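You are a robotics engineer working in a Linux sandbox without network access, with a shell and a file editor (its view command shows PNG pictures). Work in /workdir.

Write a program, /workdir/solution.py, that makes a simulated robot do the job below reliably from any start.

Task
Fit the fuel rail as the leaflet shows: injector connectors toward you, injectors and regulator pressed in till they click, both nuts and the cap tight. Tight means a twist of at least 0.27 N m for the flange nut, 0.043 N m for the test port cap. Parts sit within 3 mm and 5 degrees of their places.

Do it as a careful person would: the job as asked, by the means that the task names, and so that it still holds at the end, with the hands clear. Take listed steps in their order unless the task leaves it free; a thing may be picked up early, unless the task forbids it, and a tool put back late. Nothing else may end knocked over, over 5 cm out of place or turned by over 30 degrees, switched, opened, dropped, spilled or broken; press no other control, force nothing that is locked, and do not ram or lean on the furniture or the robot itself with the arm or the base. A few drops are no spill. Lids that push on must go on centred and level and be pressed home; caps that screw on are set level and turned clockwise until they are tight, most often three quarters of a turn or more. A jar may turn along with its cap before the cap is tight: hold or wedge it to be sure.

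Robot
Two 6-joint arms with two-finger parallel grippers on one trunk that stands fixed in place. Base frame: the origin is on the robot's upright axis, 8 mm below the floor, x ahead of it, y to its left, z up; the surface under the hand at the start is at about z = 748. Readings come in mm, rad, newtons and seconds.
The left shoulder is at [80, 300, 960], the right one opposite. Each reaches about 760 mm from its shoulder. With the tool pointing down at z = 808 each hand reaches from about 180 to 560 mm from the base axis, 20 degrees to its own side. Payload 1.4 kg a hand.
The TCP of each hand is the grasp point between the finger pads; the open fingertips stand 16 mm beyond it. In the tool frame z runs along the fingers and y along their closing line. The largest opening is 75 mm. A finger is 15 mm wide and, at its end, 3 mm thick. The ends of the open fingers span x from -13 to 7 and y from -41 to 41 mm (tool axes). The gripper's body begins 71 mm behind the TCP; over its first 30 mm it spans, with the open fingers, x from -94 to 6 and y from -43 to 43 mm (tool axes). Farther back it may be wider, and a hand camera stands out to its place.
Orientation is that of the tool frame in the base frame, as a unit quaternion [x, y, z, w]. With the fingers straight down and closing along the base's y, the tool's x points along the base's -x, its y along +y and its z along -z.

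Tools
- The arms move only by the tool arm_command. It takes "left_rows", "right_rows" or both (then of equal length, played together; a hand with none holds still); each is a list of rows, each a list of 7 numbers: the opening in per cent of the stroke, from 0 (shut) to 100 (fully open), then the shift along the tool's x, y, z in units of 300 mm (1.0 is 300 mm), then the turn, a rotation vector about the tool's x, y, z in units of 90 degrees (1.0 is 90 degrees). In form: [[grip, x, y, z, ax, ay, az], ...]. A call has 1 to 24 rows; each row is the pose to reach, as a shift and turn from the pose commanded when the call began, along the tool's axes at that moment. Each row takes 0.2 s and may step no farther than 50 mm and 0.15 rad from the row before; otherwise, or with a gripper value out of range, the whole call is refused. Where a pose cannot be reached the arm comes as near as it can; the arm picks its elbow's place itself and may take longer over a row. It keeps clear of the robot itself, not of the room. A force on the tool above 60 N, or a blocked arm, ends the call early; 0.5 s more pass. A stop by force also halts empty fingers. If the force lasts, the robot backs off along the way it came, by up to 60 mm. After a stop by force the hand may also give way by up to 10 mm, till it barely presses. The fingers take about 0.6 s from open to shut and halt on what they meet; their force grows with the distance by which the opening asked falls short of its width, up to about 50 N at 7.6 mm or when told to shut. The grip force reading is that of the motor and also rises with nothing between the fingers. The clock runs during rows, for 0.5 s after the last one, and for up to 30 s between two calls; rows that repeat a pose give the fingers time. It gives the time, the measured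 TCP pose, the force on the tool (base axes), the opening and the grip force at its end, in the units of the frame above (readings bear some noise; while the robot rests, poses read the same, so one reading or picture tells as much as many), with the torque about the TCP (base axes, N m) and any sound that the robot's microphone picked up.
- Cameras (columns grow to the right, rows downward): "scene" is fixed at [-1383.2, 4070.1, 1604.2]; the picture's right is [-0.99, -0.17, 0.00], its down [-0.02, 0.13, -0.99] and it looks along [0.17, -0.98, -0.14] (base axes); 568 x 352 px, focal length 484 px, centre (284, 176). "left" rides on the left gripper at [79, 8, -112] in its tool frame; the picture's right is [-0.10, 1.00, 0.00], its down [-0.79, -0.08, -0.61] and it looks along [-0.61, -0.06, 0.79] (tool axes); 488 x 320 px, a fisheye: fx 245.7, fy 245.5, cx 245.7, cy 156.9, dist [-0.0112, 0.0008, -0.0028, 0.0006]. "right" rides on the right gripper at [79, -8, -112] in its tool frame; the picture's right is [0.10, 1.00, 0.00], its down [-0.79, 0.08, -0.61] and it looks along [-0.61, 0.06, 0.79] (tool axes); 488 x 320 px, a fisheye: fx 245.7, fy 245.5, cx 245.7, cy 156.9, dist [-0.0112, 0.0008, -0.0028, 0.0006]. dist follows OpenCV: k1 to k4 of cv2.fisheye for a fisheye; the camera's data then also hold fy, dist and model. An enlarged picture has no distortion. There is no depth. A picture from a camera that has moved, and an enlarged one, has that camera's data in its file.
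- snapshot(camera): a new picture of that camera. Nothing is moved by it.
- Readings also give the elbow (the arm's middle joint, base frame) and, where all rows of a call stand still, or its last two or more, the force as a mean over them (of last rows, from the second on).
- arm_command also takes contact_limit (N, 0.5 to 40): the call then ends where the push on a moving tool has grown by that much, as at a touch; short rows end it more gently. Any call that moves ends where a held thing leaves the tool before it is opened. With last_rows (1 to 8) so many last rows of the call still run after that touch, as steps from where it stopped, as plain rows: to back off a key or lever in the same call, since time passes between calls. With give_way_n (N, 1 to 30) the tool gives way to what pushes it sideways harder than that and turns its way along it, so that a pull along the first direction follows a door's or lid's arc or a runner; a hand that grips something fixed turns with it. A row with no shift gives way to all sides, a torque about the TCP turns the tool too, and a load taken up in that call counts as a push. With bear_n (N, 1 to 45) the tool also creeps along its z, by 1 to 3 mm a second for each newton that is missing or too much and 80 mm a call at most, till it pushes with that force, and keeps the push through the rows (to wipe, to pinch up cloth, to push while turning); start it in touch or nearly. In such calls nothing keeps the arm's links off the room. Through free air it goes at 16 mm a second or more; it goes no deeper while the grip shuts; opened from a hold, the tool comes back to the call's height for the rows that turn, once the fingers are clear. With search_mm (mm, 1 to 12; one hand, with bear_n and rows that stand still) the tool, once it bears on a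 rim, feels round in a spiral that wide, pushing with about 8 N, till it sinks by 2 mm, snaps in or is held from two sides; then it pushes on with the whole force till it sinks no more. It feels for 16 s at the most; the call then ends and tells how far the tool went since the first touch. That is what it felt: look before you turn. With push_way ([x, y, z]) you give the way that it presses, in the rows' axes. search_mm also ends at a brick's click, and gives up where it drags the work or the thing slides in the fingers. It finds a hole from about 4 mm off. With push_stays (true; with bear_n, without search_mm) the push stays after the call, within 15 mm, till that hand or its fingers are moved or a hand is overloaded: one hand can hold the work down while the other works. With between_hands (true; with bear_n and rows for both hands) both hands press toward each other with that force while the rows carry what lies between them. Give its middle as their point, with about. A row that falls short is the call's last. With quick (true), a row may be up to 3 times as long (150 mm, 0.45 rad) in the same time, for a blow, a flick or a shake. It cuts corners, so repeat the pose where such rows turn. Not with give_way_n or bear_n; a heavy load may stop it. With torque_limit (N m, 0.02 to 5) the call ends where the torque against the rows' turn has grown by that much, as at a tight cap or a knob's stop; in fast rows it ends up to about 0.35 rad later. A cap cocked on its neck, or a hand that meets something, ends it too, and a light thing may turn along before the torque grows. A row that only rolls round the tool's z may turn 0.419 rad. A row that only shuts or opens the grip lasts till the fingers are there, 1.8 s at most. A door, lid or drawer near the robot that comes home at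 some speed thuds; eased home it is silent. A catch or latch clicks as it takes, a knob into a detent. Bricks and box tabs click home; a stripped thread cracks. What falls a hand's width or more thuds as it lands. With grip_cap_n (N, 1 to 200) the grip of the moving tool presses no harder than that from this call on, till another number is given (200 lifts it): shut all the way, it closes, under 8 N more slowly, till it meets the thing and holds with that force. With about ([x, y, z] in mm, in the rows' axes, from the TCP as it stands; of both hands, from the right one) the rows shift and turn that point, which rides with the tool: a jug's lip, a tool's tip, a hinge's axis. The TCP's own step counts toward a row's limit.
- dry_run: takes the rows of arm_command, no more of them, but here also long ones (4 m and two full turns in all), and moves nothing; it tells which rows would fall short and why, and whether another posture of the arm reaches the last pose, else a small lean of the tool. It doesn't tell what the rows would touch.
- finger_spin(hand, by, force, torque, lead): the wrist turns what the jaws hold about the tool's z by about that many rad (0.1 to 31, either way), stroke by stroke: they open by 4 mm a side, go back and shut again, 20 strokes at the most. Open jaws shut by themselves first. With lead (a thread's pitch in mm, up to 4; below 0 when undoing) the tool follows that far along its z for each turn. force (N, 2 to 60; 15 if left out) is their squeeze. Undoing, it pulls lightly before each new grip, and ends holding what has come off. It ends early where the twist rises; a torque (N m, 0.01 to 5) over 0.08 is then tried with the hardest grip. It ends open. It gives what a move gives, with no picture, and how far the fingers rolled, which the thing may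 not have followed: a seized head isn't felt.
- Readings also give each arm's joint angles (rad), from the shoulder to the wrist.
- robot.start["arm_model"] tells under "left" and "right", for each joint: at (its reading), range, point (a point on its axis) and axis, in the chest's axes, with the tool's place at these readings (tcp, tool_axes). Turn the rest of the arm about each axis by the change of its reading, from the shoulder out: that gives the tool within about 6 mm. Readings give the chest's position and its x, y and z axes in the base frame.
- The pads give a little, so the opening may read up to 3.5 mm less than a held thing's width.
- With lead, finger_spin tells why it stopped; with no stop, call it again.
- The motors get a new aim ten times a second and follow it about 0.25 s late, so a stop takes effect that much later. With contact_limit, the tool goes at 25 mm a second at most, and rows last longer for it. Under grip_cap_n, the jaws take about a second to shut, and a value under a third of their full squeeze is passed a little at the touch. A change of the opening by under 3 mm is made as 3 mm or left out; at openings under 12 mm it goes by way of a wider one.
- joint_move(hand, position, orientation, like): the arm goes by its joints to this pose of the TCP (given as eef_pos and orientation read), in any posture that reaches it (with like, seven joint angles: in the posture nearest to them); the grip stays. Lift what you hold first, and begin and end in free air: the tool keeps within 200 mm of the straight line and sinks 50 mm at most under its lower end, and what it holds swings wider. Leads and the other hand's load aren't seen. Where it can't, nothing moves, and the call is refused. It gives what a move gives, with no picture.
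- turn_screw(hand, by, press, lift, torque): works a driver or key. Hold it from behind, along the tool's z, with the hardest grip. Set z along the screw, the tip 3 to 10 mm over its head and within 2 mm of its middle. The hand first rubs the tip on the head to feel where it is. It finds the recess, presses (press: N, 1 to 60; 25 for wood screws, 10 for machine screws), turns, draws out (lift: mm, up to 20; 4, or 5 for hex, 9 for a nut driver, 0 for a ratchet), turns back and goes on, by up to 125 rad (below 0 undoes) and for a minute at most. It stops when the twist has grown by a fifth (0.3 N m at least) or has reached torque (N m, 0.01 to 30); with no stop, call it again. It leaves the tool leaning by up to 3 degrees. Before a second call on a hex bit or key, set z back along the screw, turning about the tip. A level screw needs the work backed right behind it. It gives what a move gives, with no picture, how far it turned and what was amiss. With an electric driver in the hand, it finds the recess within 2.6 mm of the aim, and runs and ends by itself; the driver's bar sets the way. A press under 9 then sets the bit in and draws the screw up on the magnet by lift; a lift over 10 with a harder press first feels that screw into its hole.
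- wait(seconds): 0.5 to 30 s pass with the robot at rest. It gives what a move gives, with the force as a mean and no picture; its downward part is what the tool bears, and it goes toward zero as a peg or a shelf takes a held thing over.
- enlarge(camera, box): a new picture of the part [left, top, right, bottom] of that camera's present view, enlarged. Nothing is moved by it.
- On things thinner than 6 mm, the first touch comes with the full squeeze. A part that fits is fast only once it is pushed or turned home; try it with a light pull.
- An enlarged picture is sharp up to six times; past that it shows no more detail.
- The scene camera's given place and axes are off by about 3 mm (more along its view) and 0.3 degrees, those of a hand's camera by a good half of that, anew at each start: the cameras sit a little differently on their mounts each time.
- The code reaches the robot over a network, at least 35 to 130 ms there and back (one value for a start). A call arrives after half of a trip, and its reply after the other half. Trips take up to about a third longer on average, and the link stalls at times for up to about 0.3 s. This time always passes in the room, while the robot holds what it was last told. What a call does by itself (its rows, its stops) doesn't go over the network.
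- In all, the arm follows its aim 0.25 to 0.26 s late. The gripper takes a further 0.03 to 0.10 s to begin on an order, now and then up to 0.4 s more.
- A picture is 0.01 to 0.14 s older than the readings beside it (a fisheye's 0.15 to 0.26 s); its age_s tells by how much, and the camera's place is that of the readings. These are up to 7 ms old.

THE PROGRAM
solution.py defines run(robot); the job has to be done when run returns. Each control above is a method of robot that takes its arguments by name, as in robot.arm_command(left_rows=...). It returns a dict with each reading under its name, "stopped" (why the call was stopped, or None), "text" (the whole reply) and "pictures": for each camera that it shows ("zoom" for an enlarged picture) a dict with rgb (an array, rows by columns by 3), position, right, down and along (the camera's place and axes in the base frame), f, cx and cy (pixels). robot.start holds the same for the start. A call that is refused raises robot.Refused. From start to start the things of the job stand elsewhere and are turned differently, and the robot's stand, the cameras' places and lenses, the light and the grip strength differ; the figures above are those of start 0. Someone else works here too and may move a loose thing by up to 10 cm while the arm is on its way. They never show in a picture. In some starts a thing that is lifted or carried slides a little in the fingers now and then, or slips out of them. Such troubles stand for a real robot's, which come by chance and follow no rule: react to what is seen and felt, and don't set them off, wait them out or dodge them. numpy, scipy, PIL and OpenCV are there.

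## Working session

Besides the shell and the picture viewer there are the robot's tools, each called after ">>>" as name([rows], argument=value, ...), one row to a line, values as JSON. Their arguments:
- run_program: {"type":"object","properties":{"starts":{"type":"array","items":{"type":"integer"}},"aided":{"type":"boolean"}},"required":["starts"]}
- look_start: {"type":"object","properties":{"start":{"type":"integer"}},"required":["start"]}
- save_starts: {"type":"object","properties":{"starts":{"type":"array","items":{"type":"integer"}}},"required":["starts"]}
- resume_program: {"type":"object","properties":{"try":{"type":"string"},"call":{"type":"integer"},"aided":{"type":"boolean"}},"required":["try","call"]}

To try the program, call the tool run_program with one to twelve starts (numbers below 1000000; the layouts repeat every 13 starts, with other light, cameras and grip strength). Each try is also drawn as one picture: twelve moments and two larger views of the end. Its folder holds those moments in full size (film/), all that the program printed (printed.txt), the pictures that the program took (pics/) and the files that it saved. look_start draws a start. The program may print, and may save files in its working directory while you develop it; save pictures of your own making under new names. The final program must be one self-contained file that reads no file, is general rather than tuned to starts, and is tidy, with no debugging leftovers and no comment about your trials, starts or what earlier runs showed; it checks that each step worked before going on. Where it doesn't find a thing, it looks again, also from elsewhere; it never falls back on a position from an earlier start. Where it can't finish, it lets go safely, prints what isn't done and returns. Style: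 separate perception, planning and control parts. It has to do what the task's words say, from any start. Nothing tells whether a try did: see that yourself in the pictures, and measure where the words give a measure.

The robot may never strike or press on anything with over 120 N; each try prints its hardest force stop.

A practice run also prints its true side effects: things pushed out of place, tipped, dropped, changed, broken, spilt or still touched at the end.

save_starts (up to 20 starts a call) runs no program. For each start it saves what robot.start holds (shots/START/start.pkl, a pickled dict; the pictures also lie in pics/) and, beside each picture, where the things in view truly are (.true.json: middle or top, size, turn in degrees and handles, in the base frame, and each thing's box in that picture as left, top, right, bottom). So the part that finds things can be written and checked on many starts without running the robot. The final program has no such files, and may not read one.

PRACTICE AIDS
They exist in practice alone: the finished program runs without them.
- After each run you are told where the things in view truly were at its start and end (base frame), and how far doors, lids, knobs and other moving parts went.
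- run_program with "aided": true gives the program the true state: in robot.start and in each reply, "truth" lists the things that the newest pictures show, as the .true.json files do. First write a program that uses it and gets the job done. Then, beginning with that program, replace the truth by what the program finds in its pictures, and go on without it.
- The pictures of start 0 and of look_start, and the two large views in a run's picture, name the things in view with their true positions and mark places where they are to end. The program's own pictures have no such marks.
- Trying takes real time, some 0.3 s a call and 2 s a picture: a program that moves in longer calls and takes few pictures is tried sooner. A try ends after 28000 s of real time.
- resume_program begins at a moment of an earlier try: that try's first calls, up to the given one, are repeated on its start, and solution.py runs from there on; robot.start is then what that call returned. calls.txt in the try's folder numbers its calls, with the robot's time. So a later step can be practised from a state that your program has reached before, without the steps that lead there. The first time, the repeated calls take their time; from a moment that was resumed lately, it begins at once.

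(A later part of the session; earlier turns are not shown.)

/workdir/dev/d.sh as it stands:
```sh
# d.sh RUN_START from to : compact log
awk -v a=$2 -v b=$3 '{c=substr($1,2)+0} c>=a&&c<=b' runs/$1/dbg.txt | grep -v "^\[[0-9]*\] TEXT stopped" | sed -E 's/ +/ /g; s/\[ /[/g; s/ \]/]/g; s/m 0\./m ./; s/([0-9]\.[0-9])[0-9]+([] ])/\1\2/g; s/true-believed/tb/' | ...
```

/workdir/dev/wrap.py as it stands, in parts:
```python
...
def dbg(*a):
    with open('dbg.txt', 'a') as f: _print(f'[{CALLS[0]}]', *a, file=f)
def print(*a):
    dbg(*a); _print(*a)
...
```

View /workdir/pics/a.png

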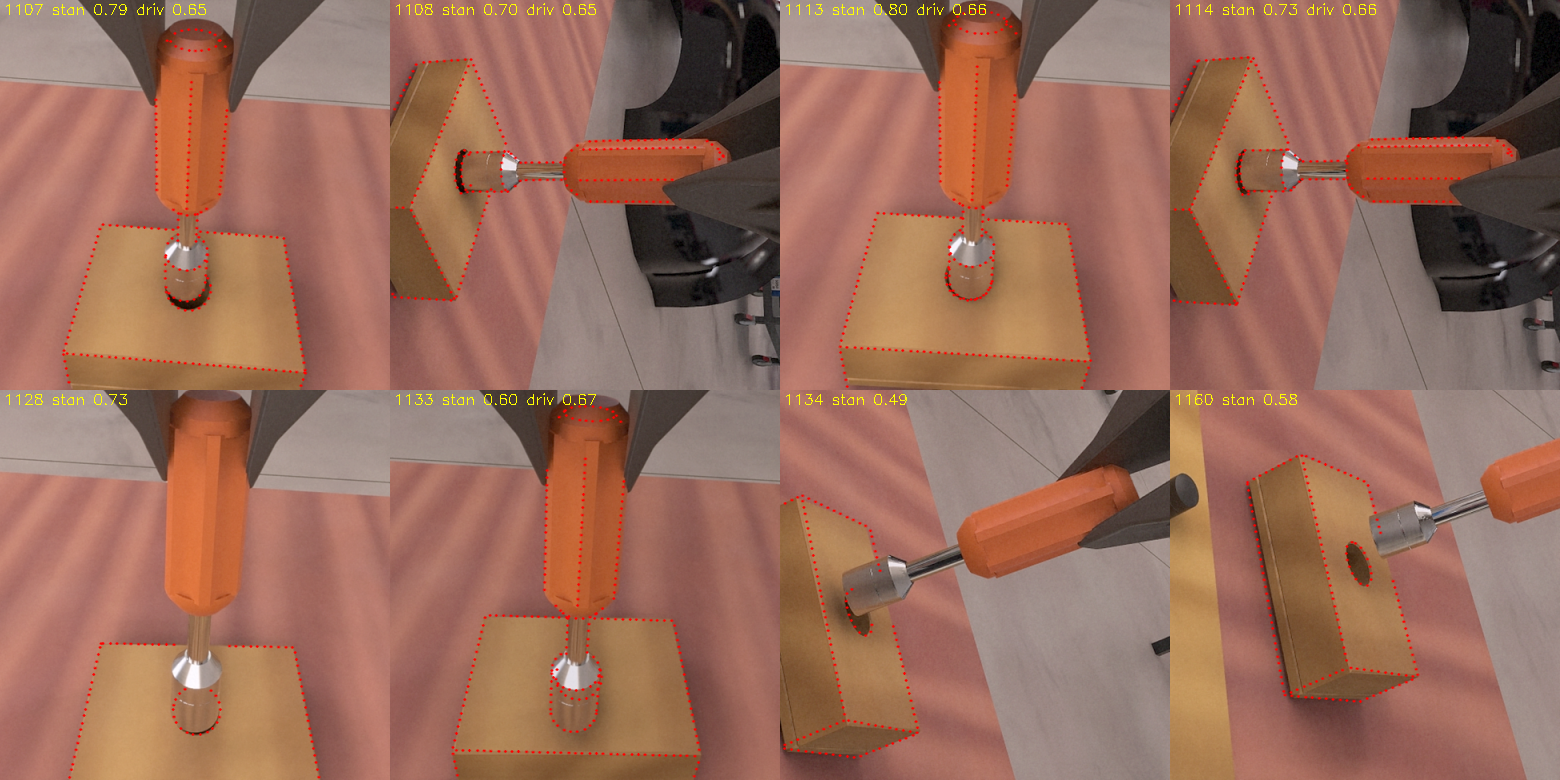

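```bash
cd /workdir; cat > dev/ent.py <<'E'
import glob,re,collections,numpy as np,sys
res=collections.defaultdict(list)
for f in sorted(glob.glob('runs/05[89]_*/dbg.txt')+glob.glob('runs/06*_*/dbg.txt')):
    kind=None; L=open(f).read().splitlines()
    for i,l in enumerate(L):
        m=re.search(r' plan (\w+)',l)
        if m: kind=m[1]
        m=re.search(r'  at (-[\d.]+) (.*)',l)
        if m and float(m[1])<-4:
            v=[float(x) for x in re.findall(r'-?\d+\.?\d*(?:e[-+]\d+)?',m[2])]
            p=re.search(r'  at (-[\d.]+) (.*)',L[i-1]); u=[float(x) for x in re.findall(r'-?\d+\.?\d*(?:e[-+]\d+)?',p[2])]
            n=0
            while i+1+n<len(L) and 'lowered' in L[i+1+n]: n+=1
            stick='sticks' in L[i+1+n] if i+1+n<len(L) else False
            res[kind].append((f[5:17],l.split()[0],float(m[1]),u[2],u[8],v[2],v[8],n,stick))
for k,r in res.items():
    print(k,len(r))
    for x in r:
        short=x[5]-x[2]
        if k=='driver' or short+0.2*x[6]>2.6 or x[8]: print('   ',x,'score %.1f'%(short+0.2*x[6]))
E
python3 dev/ent.py | cut -c1-110; for r in runs/05[89]_* runs/06[012]_*; do awk -v n=$(basename $r) '/ plan /{k=$3} /at -3.5/{if(k=="driver")c++} END{if(c)print n,c}' $r/dbg.txt; done
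```

```text
injector 183
    ('058_start90/', '[460]', -7.0, -2.85, 3.0, -4.52, 4.1, 1, False) score 3.3
    ('058_start96/', '[567]', -7.0, -3.54, 4.1, -4.38, 0.5, 1, False) score 2.7
    ('058_start97/', '[550]', -7.0, -3.0, 1.8, -3.18, 4.6, 0, False) score 4.7
    ('058_start97/', '[605]', -7.0, -1.97, 3.5, -4.64, 3.4, 1, False) score 3.0
    ('058_start97/', '[659]', -7.0, -3.18, 4.2, -4.11, 2.7, 1, False) score 3.4
    ('059_start87/', '[612]', -7.0, -3.37, 1.2, -4.14, 3.2, 2, False) score 3.5
    ('059_start95/', '[778]', -7.0, -3.19, 1.2, -4.28, 2.6, 1, False) score 3.2
    ('060_start112', '[496]', -7.0, -2.4, 2.8, -4.18, 5.2, 3, False) score 3.9
    ('060_start113', '[404]', -7.0, -3.71, 3.8, -3.7, 3.4, 2, False) score 4.0
    ('060_start114', '[497]', -7.0, -1.83, 2.2, -3.94, 1.5, 3, False) score 3.4
    ('060_start115', '[316]', -7.0, -3.06, 0.7, -3.43, 0.9, 0, False) score 3.8
    ('061_start120', '[462]', -7.0, -3.0, 3.6, -4.08, 4.2, 1, False) score 3.8
    ('061_start121', '[575]', -7.0, -2.71, 3.3, -4.56, 1.8, 1, False) score 2.8
    ('061_start122', '[561]', -7.0, -2.49, 3.8, -3.06, 1.4, 0, False) score 4.2
    ('061_start123', '[393]', -7.0, -3.5, 3.0, -5.05, 3.5, 1, False) score 2.7
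    ('061_start124', '[592]', -7.0, -2.59, -1.7, -4.76, 2.4, 1, False) score 2.7
    ('061_start124', '[747]', -7.0, -4.35, 1.0, -4.54, 1.7, 1, False) score 2.8
    ('062_start125', '[492]', -7.0, -3.26, 4.8, -3.45, 2.8, 0, False) score 4.1
    ('062_start125', '[497]', -7.0, -3.37, -0.6, -4.51, 4.4, 1, False) score 3.4
    ('062_start125', '[577]', -7.0, -1.57, 2.7, -4.56, 4.2, 3, False) score 3.3
    ('062_start127', '[522]', -7.0, -3.18, 3.4, -4.22, 1.7, 1, False) score 3.1
    ('062_start128', '[316]', -7.0, -2.83, 0.8, -4.57, 1.4, 1, False) score 2.7
    ('062_start128', '[431]', -7.0, -3.63, -0.8, -4.2, 3.6, 3, False) score 3.5
    ('062_start129', '[333]', -7.0, -1.7, 1.3, -3.14, 2.4, 0, False) score 4.3
    ('062_start130', '[690]', -7.0, -3.28, 0.3, -4.7, 2.8, 1, False) score 2.9
    ('062_start131', '[588]', -7.0, -2.97, 2.4, -4.58, 2.5, 1, False) score 2.9
spacer 74
rail 38
    ('060_start113', '[629]', -7.0, -3.82, 0.1, -3.43, -0.5, 0, False) score 3.5
regulator 36
    ('062_start131', '[1251]', -7.0, -3.26, 1.5, -4.36, 2.9, 1, False) score 3.2
driver 29
    ('058_start91/', '[441]', -7.0, -5.15, -0.4, -9.62, 0.5, 1, False) score -2.5
    ('058_start92/', '[1543]', -7.0, -5.58, 1.3, -11.25, -1.0, 1, False) score -4.5
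    ('058_start92/', '[1577]', -7.0, -4.22, -0.9, -6.84, -0.3, 1, False) score 0.1
    ('058_start92/', '[1639]', -7.0, -4.99, 0.6, -6.99, -0.3, 1, False) score -0.1
    ('058_start92/', '[1839]', -7.0, -4.07, 1.9, -7.57, 0.8, 1, False) score -0.4
    ('058_start96/', '[280]', -7.0, -4.61, 0.7, -6.62, -0.1, 1, False) score 0.4
    ('058_start98/', '[229]', -7.0, -2.66, 1.4, -5.87, 1.6, 1, False) score 1.4
    ('059_start104', '[444]', -7.0, -3.44, 0.4, -8.83, 1.2, 1, False) score -1.6
    ('059_start95/', '[296]', -7.0, -1.59, 7.7, -2.24, 12.3, 0, False) score 7.2
    ('059_start95/', '[307]', -7.0, -2.65, 1.3, -7.87, -0.9, 1, False) score -1.1
    ('059_start95/', '[478]', -7.0, -4.2, -0.3, -7.62, 0.1, 1, False) score -0.6
    ('059_start99/', '[223]', -7.0, -2.48, 0.3, -6.2, 1.4, 1, False) score 1.1
    ('060_start110', '[365]', -7.0, -5.71, -1.6, -7.82, -0.4, 1, False) score -0.9
    ('060_start111', '[298]', -7.0, -3.88, 0.4, -5.26, -0.6, 1, False) score 1.6
    ('060_start112', '[215]', -7.0, -4.31, -1.0, -7.34, -1.9, 1, False) score -0.7
    ('060_start117', '[389]', -7.0, -4.43, 0.1, -7.7, -1.7, 1, False) score -1.0
    ('061_start118', '[257]', -7.0, -3.05, -1.1, -5.63, -1.2, 1, False) score 1.1
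    ('061_start121', '[330]', -7.0, -4.67, 0.3, -8.41, -2.4, 1, False) score -1.9
    ('061_start122', '[309]', -7.0, -5.69, 0.5, -7.67, 0.4, 1, False) score -0.6
    ('061_start124', '[336]', -7.0, -5.5, 1.4, -7.92, 0.6, 1, False) score -0.8
    ('061_start125', '[193]', -7.0, -3.33, 1.4, -6.09, 2.7, 1, False) score 1.5
    ('062_start125', '[229]', -7.0, -3.72, 1.4, -8.65, 0.5, 1, False) score -1.6
    ('062_start130', '[491]', -7.0, -3.8, 0.7, -6.36, 1.5, 1, False) score 0.9
    ('062_start131', '[208]', -7.0, -3.32, -1.0, -6.41, 1.8, 1, False) score 0.9
    ('062_start133', '[845]', -7.0, -1.66, 4.1, -2.73, 9.8, 0, False) score 6.2
    ('062_start133', '[851]', -7.0, -4.71, -0.8, -7.26, 0.6, 1, False) score -0.1
    ('062_start133', '[1111]', -7.0, -2.62, 2.6, -3.11, 8.1, 0, False) score 5.5
    ('062_start133', '[1117]', -7.0, -2.81, 3.4, -3.6, 10.6, 4, True) score 5.5
    ('062_start133', '[1137]', -7.0, -2.81, 3.3, -3.56, 6.7, 4, True) score 4.8
058_start91 1
058_start92 197
058_start96 1
058_start98 2
059_start104 3
059_start95 20
059_start99 1
060_start110 1
060_start111 11
060_start112 1
060_start117 11
061_start118 3
061_start121 2
061_start122 2
061_start124 1
061_start125 2
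062_start125 2
062_start130 1
062_start131 1
062_start133 16
```

```bash
cd /workdir; cat dev/x6.py dev/x7.py dev/build.py dev/ed.py; grep -n "def \|^class " src/g_planning.py src/j_survey.py
```

```text
def experiment(robot, S):
    def mark(label):
        a = min(S.arms.values(), key=lambda a: bool(a.load)); a.grip(a.asked); checkpoint(S, label)
    if S is None:
        S = Job(robot); S.look_round(); mark('surveyed')
    else: upgrade(S)
    if not S.fitted: S.lay_out(); mark('laid')
    for kind in KINDS:
        if not S.free_seats(kind): continue
        ok = S.fit_all(kind); mark(kind)
        if not ok: break
    S.wind_up(); print('UNDONE', S.undone())
    if S.fitted:
        a = S.view(S.world.manifold.point(LANDMARKS) + 90 * Z, (340, 420)); a.look(S.world.manifold.point(LANDMARKS) + 60 * Z, 30); S.park(a)
KINDS = list(SEATS)
KINDS = []
"""build.py [final] [exp=dev/x.py] [state=RUN:CALL,RUN:CALL...]"""
import sys,glob,re,base64,zlib,pickle
a=dict((x.split('=')+[1])[:2] for x in sys.argv[1:])
parts=[open(f).read().strip('\n') for f in sorted(glob.glob('/workdir/src/[a-z]_*.py'))]
s='\n\n\n'.join(parts)+'\n'
if 'final' in a:
    s=''.join(l for l in s.splitlines(True) if not l.rstrip().endswith('#dev'))
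else:
    if '\ndef run(' not in s: s+='def run(robot): pass\n'
    s+=open('/workdir/dev/wrap.py').read()
    if 'exp' in a: s+=''.join(open(f).read() for f in a['exp'].split(','))
    for st in a.get('state','').split(',') if 'state' in a else []:
        r,c=st.split(':'); f=glob.glob(f'/workdir/runs/{r}*/state_{c}.pkl')[0]; b=open(f,'rb').read()
        s+=f'\nSTATES.append(({c},{base64.b64encode(zlib.compress(b))!r}))\n'
compile(s,'solution.py','exec'); open('/workdir/solution.py','w').write(s); print(len(s.splitlines()),'lines')
import re
def sub(f,a,b,n=1):
    f='/workdir/'+(f if '/' in f else f'src/{f}.py'); s=open(f).read(); assert a in s,(f,a); open(f,'w').write(s.replace(a,b,n))
def between(f,a,b,new):
    f='/workdir/'+(f if '/' in f else f'src/{f}.py'); s=open(f).read(); i=s.index(a); j=s.index(b,i+1) if b else len(s); open(f,'w').write(s[:i]+new+s[j:])
src/g_planning.py:10:class World:
src/g_planning.py:13:    def __init__(self):
src/g_planning.py:18:    def table(self):
src/g_planning.py:22:    def scale(self):
src/g_planning.py:25:    def of_kind(self, *kinds):
src/g_planning.py:28:    def without(self, *left_out):
src/g_planning.py:31:    def solids(self, *left_out):
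src/g_planning.py:34:    def stake_out(self):
src/g_planning.py:40:    def over_table(self, points, margin=0.0):
src/g_planning.py:43:    def with_fitted(self, kinds):
src/g_planning.py:50:    def ground(self, points):
src/g_planning.py:57:    def rested(self, thing):
src/g_planning.py:66:    def has_space_for(self, thing):
src/g_planning.py:76:    def wariness(self, tools):
src/g_planning.py:84:    def clearance(self, balls, things, horizon=25.0):
src/g_planning.py:100:def arm_balls(model, q, tool_balls):
src/g_planning.py:110:def arm_as_thing(model, q, tool_balls, margin):
src/g_planning.py:120:def travel_length(a, b):
src/g_planning.py:124:class Router:
src/g_planning.py:127:    def __init__(self, world, model, things, tool_balls):
src/g_planning.py:130:    def gaps(self, q):
src/g_planning.py:135:    def _free(a, b, ends):
src/g_planning.py:147:    def route(self, start, goal, arriving):
src/g_planning.py:166:    def _grown(self, trees, ends):
src/g_planning.py:182:    def _shortened(self, way, ends):
src/g_planning.py:187:    def _exits(self, q, ends):
src/g_planning.py:195:    def _raised(self, q, lift):
src/g_planning.py:200:    def _hub(q):
src/g_planning.py:205:def camera_poses(target, distances, aims, asides):
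src/g_planning.py:214:def plan_view(router, start, points, distances, earlier=(), steepness=0.0, loaded=False):
src/j_survey.py:11:class Station:
src/j_survey.py:14:    def __init__(self, robot):
src/j_survey.py:21:    def parking(arm):
src/j_survey.py:24:    def other(self, arm):
src/j_survey.py:27:    def holder(self):
src/j_survey.py:30:    def is_parked(self, arm):
src/j_survey.py:33:    def bystanders(self, arm, idle_gone=False):
src/j_survey.py:41:    def router(self, arm, opening=FULL_OPENING, idle_gone=False):
src/j_survey.py:47:    def move(self, arm, q, opening=FULL_OPENING):
src/j_survey.py:55:    def park(self, arm):
src/j_survey.py:59:    def go(self, arm, q, opening=FULL_OPENING):
src/j_survey.py:65:    def gauge_camera(self, arm):
src/j_survey.py:76:    def sight_manifold(self, arm):
src/j_survey.py:92:    def calibrate(self, arm):
src/j_survey.py:113:    def pictures(self):
src/j_survey.py:118:    def view(self, points, distances, earlier=(), steepness=0.0, arms=None):
src/j_survey.py:131:    def table_points(self, step, centre=ORIGIN, radius=np.inf):
src/j_survey.py:138:    def cover(self, points, pictures, times, look=Arm.look):
src/j_survey.py:143:        def shown(picture):
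src/j_survey.py:161:    def inspect(self, kind, spot):
src/j_survey.py:180:    def spots(self, kind, pictures, centre, radius):
src/j_survey.py:195:    def hunt(self, kind, pictures, tried, centre=ORIGIN, radius=np.inf):
src/j_survey.py:204:    def seek(self, kind, near=None):
src/j_survey.py:218:    def survey(self):
```

```bash
cd /workdir; bash dev/d.sh 060_start111 225 300 | grep -v "see stand\|wider" | cut -c1-90; bash dev/d.sh 060_start117 315 390 | grep " at \|sight\|SET" | cut -c1-90
```

```text
[228] inspect regulator [693.7 -237.9 755.6] right merit 0.6 match 0.6 shown 1.0 841
[230] see regulator m .70 n 410 [-0.6 -1.0 -3.5] [0. 0.0 -0.0]
[230] plan driver 1.0 R(25/0>23/0)
[236] at 6 [1.7 1.5 6.4] [0.2 -0.4 0.] [6.5 -1.9 7.4]
[238] see held driver m .63 n 604 [2.2 -2.0 -5.6] [-1.1 -2.3 2.3]
[238] sight [9.7 -2.0 1.5] None
[239] at 4 [3.0 -1.0 5.2] [-0.1 -0.7 0.2] [-9.1 3.1 -4.4]
[240] at -3.5 [1.3 -0.9 0.8] [-0.2 -0.5 -0.1] [2.1 -0.8 8.6]
[243] see held driver m .62 n 641 [0.2 -0.2 -0.0] [0.1 0.1 -0.2]
[243] sight [2.0 -0.5 1.3] None
[244] at 4 [1.8 -0.7 4.2] [-0.1 -0.4 -0.2] [-3.7 1.5 -2.3]
[245] at -3.5 [0.5 -0.1 -0.4] [0.0 -0.2 -0.2] [4.6 -2.7 8.4]
[248] see held driver m .64 n 656 [-1.3 1.5 0.9] [-0.4 -0.5 -1.7]
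[248] sight [1.8 -0.1 6.6] None
[249] at 4 [2.2 -0.3 4.8] [-0.0 -0.1 -0.2] [-9.1 3.5 -4.3]
[250] at -3.5 [1.4 -0.2 1.4] [-0.1 -0.3 -0.2] [5.8 -1.6 6.9]
[253] see held driver m .64 n 652 [0.0 0.0 -0.3] [-0.0 -0.1 -0.3]
[253] sight [2.5 -1.2 4.5] None
[254] at 4 [-1.4 0.9 2.4] [0.0 0.0 -0.1] [8.1 -4. -0.2]
[255] at -3.5 [-1.8 0.5 0.7] [-0.1 -0.0 -0.1] [5.3 -1.6 7.4]
[258] see held driver m .63 n 662 [-0.2 0.1 0.1] [-0.0 -0.1 -0.1]
[258] sight [-0.6 0.4 6.7] None
[259] at -3.5 [-2.5 0.2 0.3] [0.0 0.1 -0.1] [4.9 -0.6 9.9]
[262] see held driver m .64 n 672 [-0.1 -0.0 -0.2] [-0.0 -0.2 -0.1]
[262] sight [-3.5 0.1 4.7] None
[263] at 4 [1.8 1.1 4.5] [-0.0 -0.0 0.0] [-10.2 1.8 -4.]
[264] at -3.5 [0.3 1.5 0.2] [-0. 0.2 0.0] [4.3 -1.6 10.6]
[267] see held driver m .64 n 662 [-0.1 0.0 0.2] [0.0 0.0 -0.2]
[267] sight [1.0 1.1 5.5] None
[268] at 4 [-0.5 2.2 3.4] [0.1 0.3 -0.0] [9.6 -3.6 -0.4]
[269] at -3.5 [-1.6 2.0 1.8] [-0.0 0.0 -0.1] [6.3 -3.3 5.5]
[272] see held driver m .64 n 670 [0.0 -0.0 -0.2] [-0.0 -0.0 -0.0]
[272] sight [-1.7 2.1 6.5] None
[273] at 4 [-3.2 1.9 4.1] [0.0 0.2 -0.1] [0. 1.3 -2.1]
[274] at -3.5 [-3.5 2.4 1.0] [0.0 0.0 0.2] [5.3 -1.5 7.3]
[277] see held driver m .64 n 671 [-0.0 0.0 -0.0] [-0.0 -0.0 -0.1]
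[277] sight [-3.1 1.4 5.9] None
[278] at 4 [-0.8 -0.5 4.8] [-0.1 -0.0 0.2] [-8.8 3.7 -3.7]
[279] at -3.5 [-2.1 -0.6 1.2] [-0.1 -0.1 0.1] [3.5 -0.7 3.6]
[282] see held driver m .64 n 657 [0.0 -0.0 -0.0] [0.1 0.1 0.0]
[282] sight [-1.6 -0.5 6.2] None
[283] at 4 [1.7 -2.2 3.9] [0.0 0.0 -0.0] [-8.7 4.6 -4.1]
[284] at -3.5 [-0.9 -1.5 0.9] [-0.0 0.0 0.0] [6.4 -1. 6.9]
[285] SETBACK the driver does not go in 
[286] plan driver 1.5 R(21/0>19/1)
[294] at 6 [0.5 -0.3 3.8] [0. -0.1 0.0] [9.2 -3.6 -0.1]
[296] see held driver m .63 n 667 [0.2 0.0 -0.3] [-0.0 0.0 -0.2]
[296] sight [-0.1 -0.0 2.5] None
[297] at -3.5 [-0.5 1.0 -3.8] [0.2 0.0 -0.0] [1.4 -0.7 0.4]
[298] at -7.0 [-0.5 -0.1 -5.2] [-0.0 0.0 -0.1] [-1.2 0.2 -0.6]
[299] lowered [-0.6 0.5 2.2] [-4.4 1. -0.9]
[326] at 6 [2.3 1.9 5.3] [0.2 -0.5 0.0] [-5. 1.5 0.5]
[328] sight [4.3 -0.1 2.4] None
[329] at 4 [3.2 -0.9 3.4] [-0.1 -0.5 0.1] [-4.1 1.2 -1.1]
[330] at -3.5 [3.5 -2.2 1.7] [-0.4 -0.7 -0.0] [3.7 1. 10.2]
[333] sight [4.3 -2.9 8.8] None
[334] at 4 [-2.7 0.1 1.9] [0.0 0.3 -0.0] [-6.6 1.2 -3.6]
[335] at -3.5 [-3.4 -1.9 0.1] [-0.4 0.4 -0.] [3.6 0.3 11.1]
[338] sight [-2.9 -2.2 5.5] None
[339] at 4 [2.0 -1.9 4.1] [-0.3 0.0 0.0] [-7.5 2.4 -3.4]
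[340] at -3.5 [0.5 -1.0 0.7] [-0.2 -0.1 0.0] [6.1 -0.2 4.6]
[343] sight [-0.2 -1.1 3.7] None
[344] at -3.5 [-0.3 -0.6 -0.2] [-0.3 0.0 0.1] [-3.7 0.6 3.3]
[347] sight [0.7 -1.6 7.8] None
[348] at 4 [-1.5 -0.5 2.9] [-0.0 0.1 0.0] [1. -0.4 0.7]
[349] at -3.5 [-2.4 -0.8 -0.4] [-0.1 0.0 -0.] [1.8 0.3 9.3]
[352] sight [-2.8 -0.6 5.9] None
[353] at 4 [2.0 -0.4 3.3] [0.0 0.1 0.0] [-8.9 2.2 -1.9]
[354] at -3.5 [1.8 -1.7 0.3] [-0.3 0.1 -0.0] [5.5 -1.1 6.5]
[357] sight [2.5 -2.5 7.1] None
[358] at 4 [1.2 3.2 3.2] [-0.0 0.0 0.1] [8. -2.5 -0.1]
[359] at -3.5 [0.6 2.7 0.1] [-0.1 -0.0 0.1] [4.3 -0.7 6.8]
[362] sight [1.6 1.5 6.8] None
[363] at 4 [-2.8 1.9 2.8] [0.1 0.0 0.0] [2.3 0.3 -1.9]
[364] at -3.5 [-2.8 0.9 -0.3] [0.0 0.2 -0.1] [1.5 0.8 7.4]
[367] sight [-1.0 1.3 7.1] None
[368] at 4 [-2.9 -0.0 2.2] [0.2 0.1 -0.0] [3.1 -0.2 1.]
[369] at -3.5 [1.5 -6.5 -0.1] [-1. -0.6 -0.2] [5.4 -0.8 7.]
[372] sight [1.8 -7.5 5.7] None
[373] at 4 [0.6 -1.9 3.9] [0.0 -0.0 0.1] [-7.3 2. -3.1]
[374] at -3.5 [0.5 -4.4 -0.9] [-0.4 -0.1 -0.1] [4.5 0.9 9.9]
[375] SETBACK the driver does not go in 
[384] at 6 [0.2 1.2 5.0] [0.2 0.0 0.0] [-2.1 1.1 0.2]
[386] sight [1.3 1.8 6.5] None
[387] at 4 [0.7 -0.1 4.0] [0.2 -0.1 -0.0] [1.8 -0.3 -0.8]
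[388] at -3.5 [0.6 0.6 -4.4] [0.0 -0.0 -0.0] [5.2 -2.6 0.1]
[389] at -7.0 [0.6 0.3 -7.7] [0. -0.0 0.0] [-2.2 0.8 -1.7]
```

```bash
cd /workdir; sed -n 11,64p src/j_survey.py; sed -n 113,260p src/j_survey.py
```

```text
class Station:
    """The two arms and what they know of the table: moves them about and makes them look."""

    def __init__(self, robot):
        self.arms = {side: Arm(robot, side) for side in ('left', 'right')}
        self.world = World()
        self.calibration = Calibration({side: arm.model for side, arm in self.arms.items()})
        self.album = []

    @staticmethod
    def parking(arm):
        return np.array([0.45 * arm.kinematics.sign, 0.0, 0.0, 1.35, 0, 0])

    def other(self, arm):
        return next(other for other in self.arms.values() if other is not arm)

    def holder(self):
        return next((arm for arm in self.arms.values() if arm.load), None)

    def is_parked(self, arm):
        return travel_length(arm.q, self.parking(arm)) < 20

    def bystanders(self, arm, idle_gone=False):
        """All but the arm's own load; also the other arm, unless that is parked or, being idle, will be."""
        other = self.other(arm)
        things = self.world.without(*(each.load.part for each in (arm, other) if each.load))
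        if other.load or not (idle_gone or self.is_parked(other)):
            things += [other.hand, arm_as_thing(other.model, other.q, BODY_BALLS, 25)]
        return things + ([other.held] if other.load else [])

    def router(self, arm, opening=FULL_OPENING, idle_gone=False):
        balls = hand_balls(opening)
        if arm.load:
            balls = np.vstack([hand_balls(arm.width), arm.load.part.at(arm.load.frame).balls()])
        return Router(self.world, arm.model, self.bystanders(arm, idle_gone), balls)

    def move(self, arm, q, opening=FULL_OPENING):
        route = self.router(arm, arm.asked).route(arm.intended, q, self.router(arm, opening))
        if route is None:
            note('noway', router=self.router(arm, arm.asked), start=arm.intended, goal=q, arriving=self.router(arm, opening))  #dev
            raise Setback(f'the {arm.side} arm finds no way')
        arm.travel(route, None if arm.load else opening)
        arm.model.local = ORIGIN

    def park(self, arm):
        if not self.is_parked(arm):
            self.move(arm, self.parking(arm))

    def go(self, arm, q, opening=FULL_OPENING):
        """Takes an arm through free air, and an empty hand to the opening; an idle arm first makes way."""
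        if not self.other(arm).load:
            self.park(self.other(arm))
        self.move(arm, q, opening)

    def pictures(self):
        for arm, q, picture in self.album:
            picture.repose(arm.model.camera(q))
        return [picture for _, _, picture in self.album]

    def view(self, points, distances, earlier=(), steepness=0.0, arms=None):
        """Takes the best placed arm to where its camera sees the points, and returns that arm."""
        options = []
        for arm in arms or self.arms.values():
            router = self.router(arm, idle_gone=True)
            if found := plan_view(router, arm.intended, points, distances, earlier, steepness, bool(arm.load)):
                options.append((found[1] - 0.4 * self.is_parked(arm), arm, found[0]))
        if not options:
            raise Setback('there is no view of that place')
        _, arm, q = max(options, key=lambda option: option[0])
        self.go(arm, q)
        return arm

    def table_points(self, step, centre=ORIGIN, radius=np.inf):
        """A grid on what the arms can reach of the table."""
        points = level_grid((215, -700), (820, 700), step, self.world.table)
        reach = np.min([length(points - arm.kinematics.base) for arm in self.arms.values()], axis=0)
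        near = (reach < 800) & (length((points - centre)[:, :2]) < radius)
        return self.world.ground(points[near & (self.world.manifold.local(points)[:, 0] < 240)])

    def cover(self, points, pictures, times, look=Arm.look):
        """Adds pictures until each point shows in so many of them, as far as that can be done."""
        things = self.world.solids()
        points = points[np.all([thing.distance(points) > 6 for thing in things], axis=0)]

        def shown(picture):
            return picture.sees(points, things) & (length(points - picture.eye) < 470)

        counts = sum(map(shown, pictures), np.zeros(len(points), int))
        while (counts < times).any():
            left = points[counts < times]
            seed = left[np.argmax((length(left[:, None] - left) < 130).sum(axis=1))]
            patch = (length(points - seed) < 130) & (counts < times)
            earlier = [picture.camera for picture in pictures if picture.sees(seed[None], things)[0]]
            try:
                arm = self.view(points[patch][::patch.sum() // 20 + 1], (260, 330, 400), earlier, 0.5)
                pictures.append(look(arm))
                gained = shown(pictures[-1])
            except Setback:
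                gained = np.zeros(len(points), bool)
            dbg('patch', seed, patch.sum(), len(left), gained[patch].sum())  #dev
            counts += gained + times * patch * (gained[patch].sum() < max(4, 0.2 * patch.sum()))

    def inspect(self, kind, spot):
        """Looks closely from several sides; the part of that kind at the spot, or None."""
        world, pictures, merit = self.world, [], 0.0
        size, least = SHAPES[kind].size.max() * world.scale, 0.67 if kind in ('seal', 'spacer', 'cap') else 0.46
        points = spot + ring_points(0.15 * size, (0, 0.1 * size), 6)
        while len(pictures) < 2 or 0.3 < merit < max(0.62, least + 0.05) and len(pictures) < 4:
            try:
                arm = self.view(points, (220, 280, 340), [picture.camera for picture in pictures], 1.2)
            except Setback:
                break
            pictures.append(arm.look(points, 0.55 * size + 8))
            fit, merit = pose_part(kind, spot, pictures, world.scale, world.solids())
            shown = np.mean([picture.sees(fit.thing.balls()[:, :3], world.solids()) for picture in pictures])
            merit *= min(1, shown / 0.3) * world.has_space_for(world.rested(fit.thing))
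            dbg('inspect', kind, spot, arm.side, 'merit %.2f match %.2f shown %.2f' % (merit, fit.match, shown), fit.count)  #dev
            note('inspect', kind=kind, spot=spot, pictures=pictures, thing=fit.thing, merit=merit, others=world.solids())  #dev
            spot = fit.thing.middle if merit > 0.6 else spot
        return world.rested(fit.thing) if merit > least else None

    def spots(self, kind, pictures, centre, radius):
        """Where a part of that kind may be, the likeliest first."""
        world = self.world
        if kind == 'injector':
            spots = green_spots(pictures, world.table, world.solids(), 4)
            return spots[length((spots - centre)[:, :2]) < radius]
        colour, size = BLOBS[kind][0], np.array(BLOBS[kind][1:]) * world.scale
        places = self.table_points(size[0] / 4.5, centre, radius) + size[1] * Z
        guesses = []
        for spot in round_spots(pictures, places, size[0], colour, world.solids(), 9):
            views = best_views(pictures, spot[None], world.solids(), 4)
            guesses += [pose_round(kind, spot, views, world.scale, world.solids())] if views else []
        order = np.argsort([0.02 * rank - merit for rank, (_, merit) in enumerate(guesses)])
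        return [guesses[index][0].thing.middle for index in order[:3]]

    def hunt(self, kind, pictures, tried, centre=ORIGIN, radius=np.inf):
        """One more part of that kind that shows in the pictures, or None."""
        for spot in self.spots(kind, pictures, centre, radius):
            if all(length(spot - other) > 15 for other in tried):
                tried.append(spot)
                if thing := self.inspect(kind, spot):
                    return thing
        return None

    def seek(self, kind, near=None):
        """Looks for a lost part round about a place, then all over the table; None if it isn't found."""
        world, pictures, tried = self.world, [], []
        areas = [(near, 50, 2), (near, 140, 2), (near, 140, 4), (ORIGIN, np.inf, 2), (ORIGIN, np.inf, 4)]
        for centre, radius, times in areas[3 * (near is None):]:
            self.cover(self.table_points(25, centre, radius) + 16 * Z, pictures, times)
            if kind == 'rail':
                part = find_standing(kind, pictures, world.manifold, world.solids())
            else:
                part = pictures and self.hunt(kind, pictures, tried, centre, radius)
            if part:
                return part
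        return None

    def survey(self):
        """Finds all that is on the table, with more pictures for as long as something is missing."""
        self.cover(self.table_points(25) + 16 * Z, self.pictures(), 1, self.sight_manifold)
        world, pictures = self.world, self.pictures()
        for times in (0, 2, 3, 5):
            self.cover(self.table_points(25) + 16 * Z, pictures, times)
            for kind in ('seal block', 'parts block', 'rail', 'stand', 'leaflet'):
                if not world.of_kind(kind):
                    others = [world.manifold] + world.of_kind('seal block', 'parts block')
                    thing = find_standing(kind, pictures, world.manifold, others)
                    world.things += [thing, *load_of(thing)] if thing else []
            if world.of_kind('stand') and world.of_kind('leaflet'):
                world.of_kind('unknown')[0].frame = world.manifold.frame @ pose((150, 0, -90))
            tried = []
            while len(world.of_kind('injector')) < 4 and (thing := self.hunt('injector', pictures, tried)):
                world.things.append(thing)
            for block in world.of_kind('parts block'):
                upright = make('regulator', pose(block.point(REGULATOR_HOLE - SPIGOT * Z)), world.scale)
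                views = best_views(pictures, upright.middle[None], world.solids(), 5)
                if not world.of_kind('regulator') and views and settle([upright], views, world.solids())[1] > 0.4:
                    world.things += filter(None, [self.inspect('regulator', upright.middle)])
            if not world.of_kind('regulator'):
                world.things += filter(None, [self.hunt('regulator', pictures, [])])
            missing = [kind for kind, count in STOCK.items() if len(world.of_kind(kind)) < count]
            dbg('missing', missing, len(pictures))  #dev
            if not missing:
                break
        self.album = []
        world.things = world.solids()[1:]
        world.stake_out()
```

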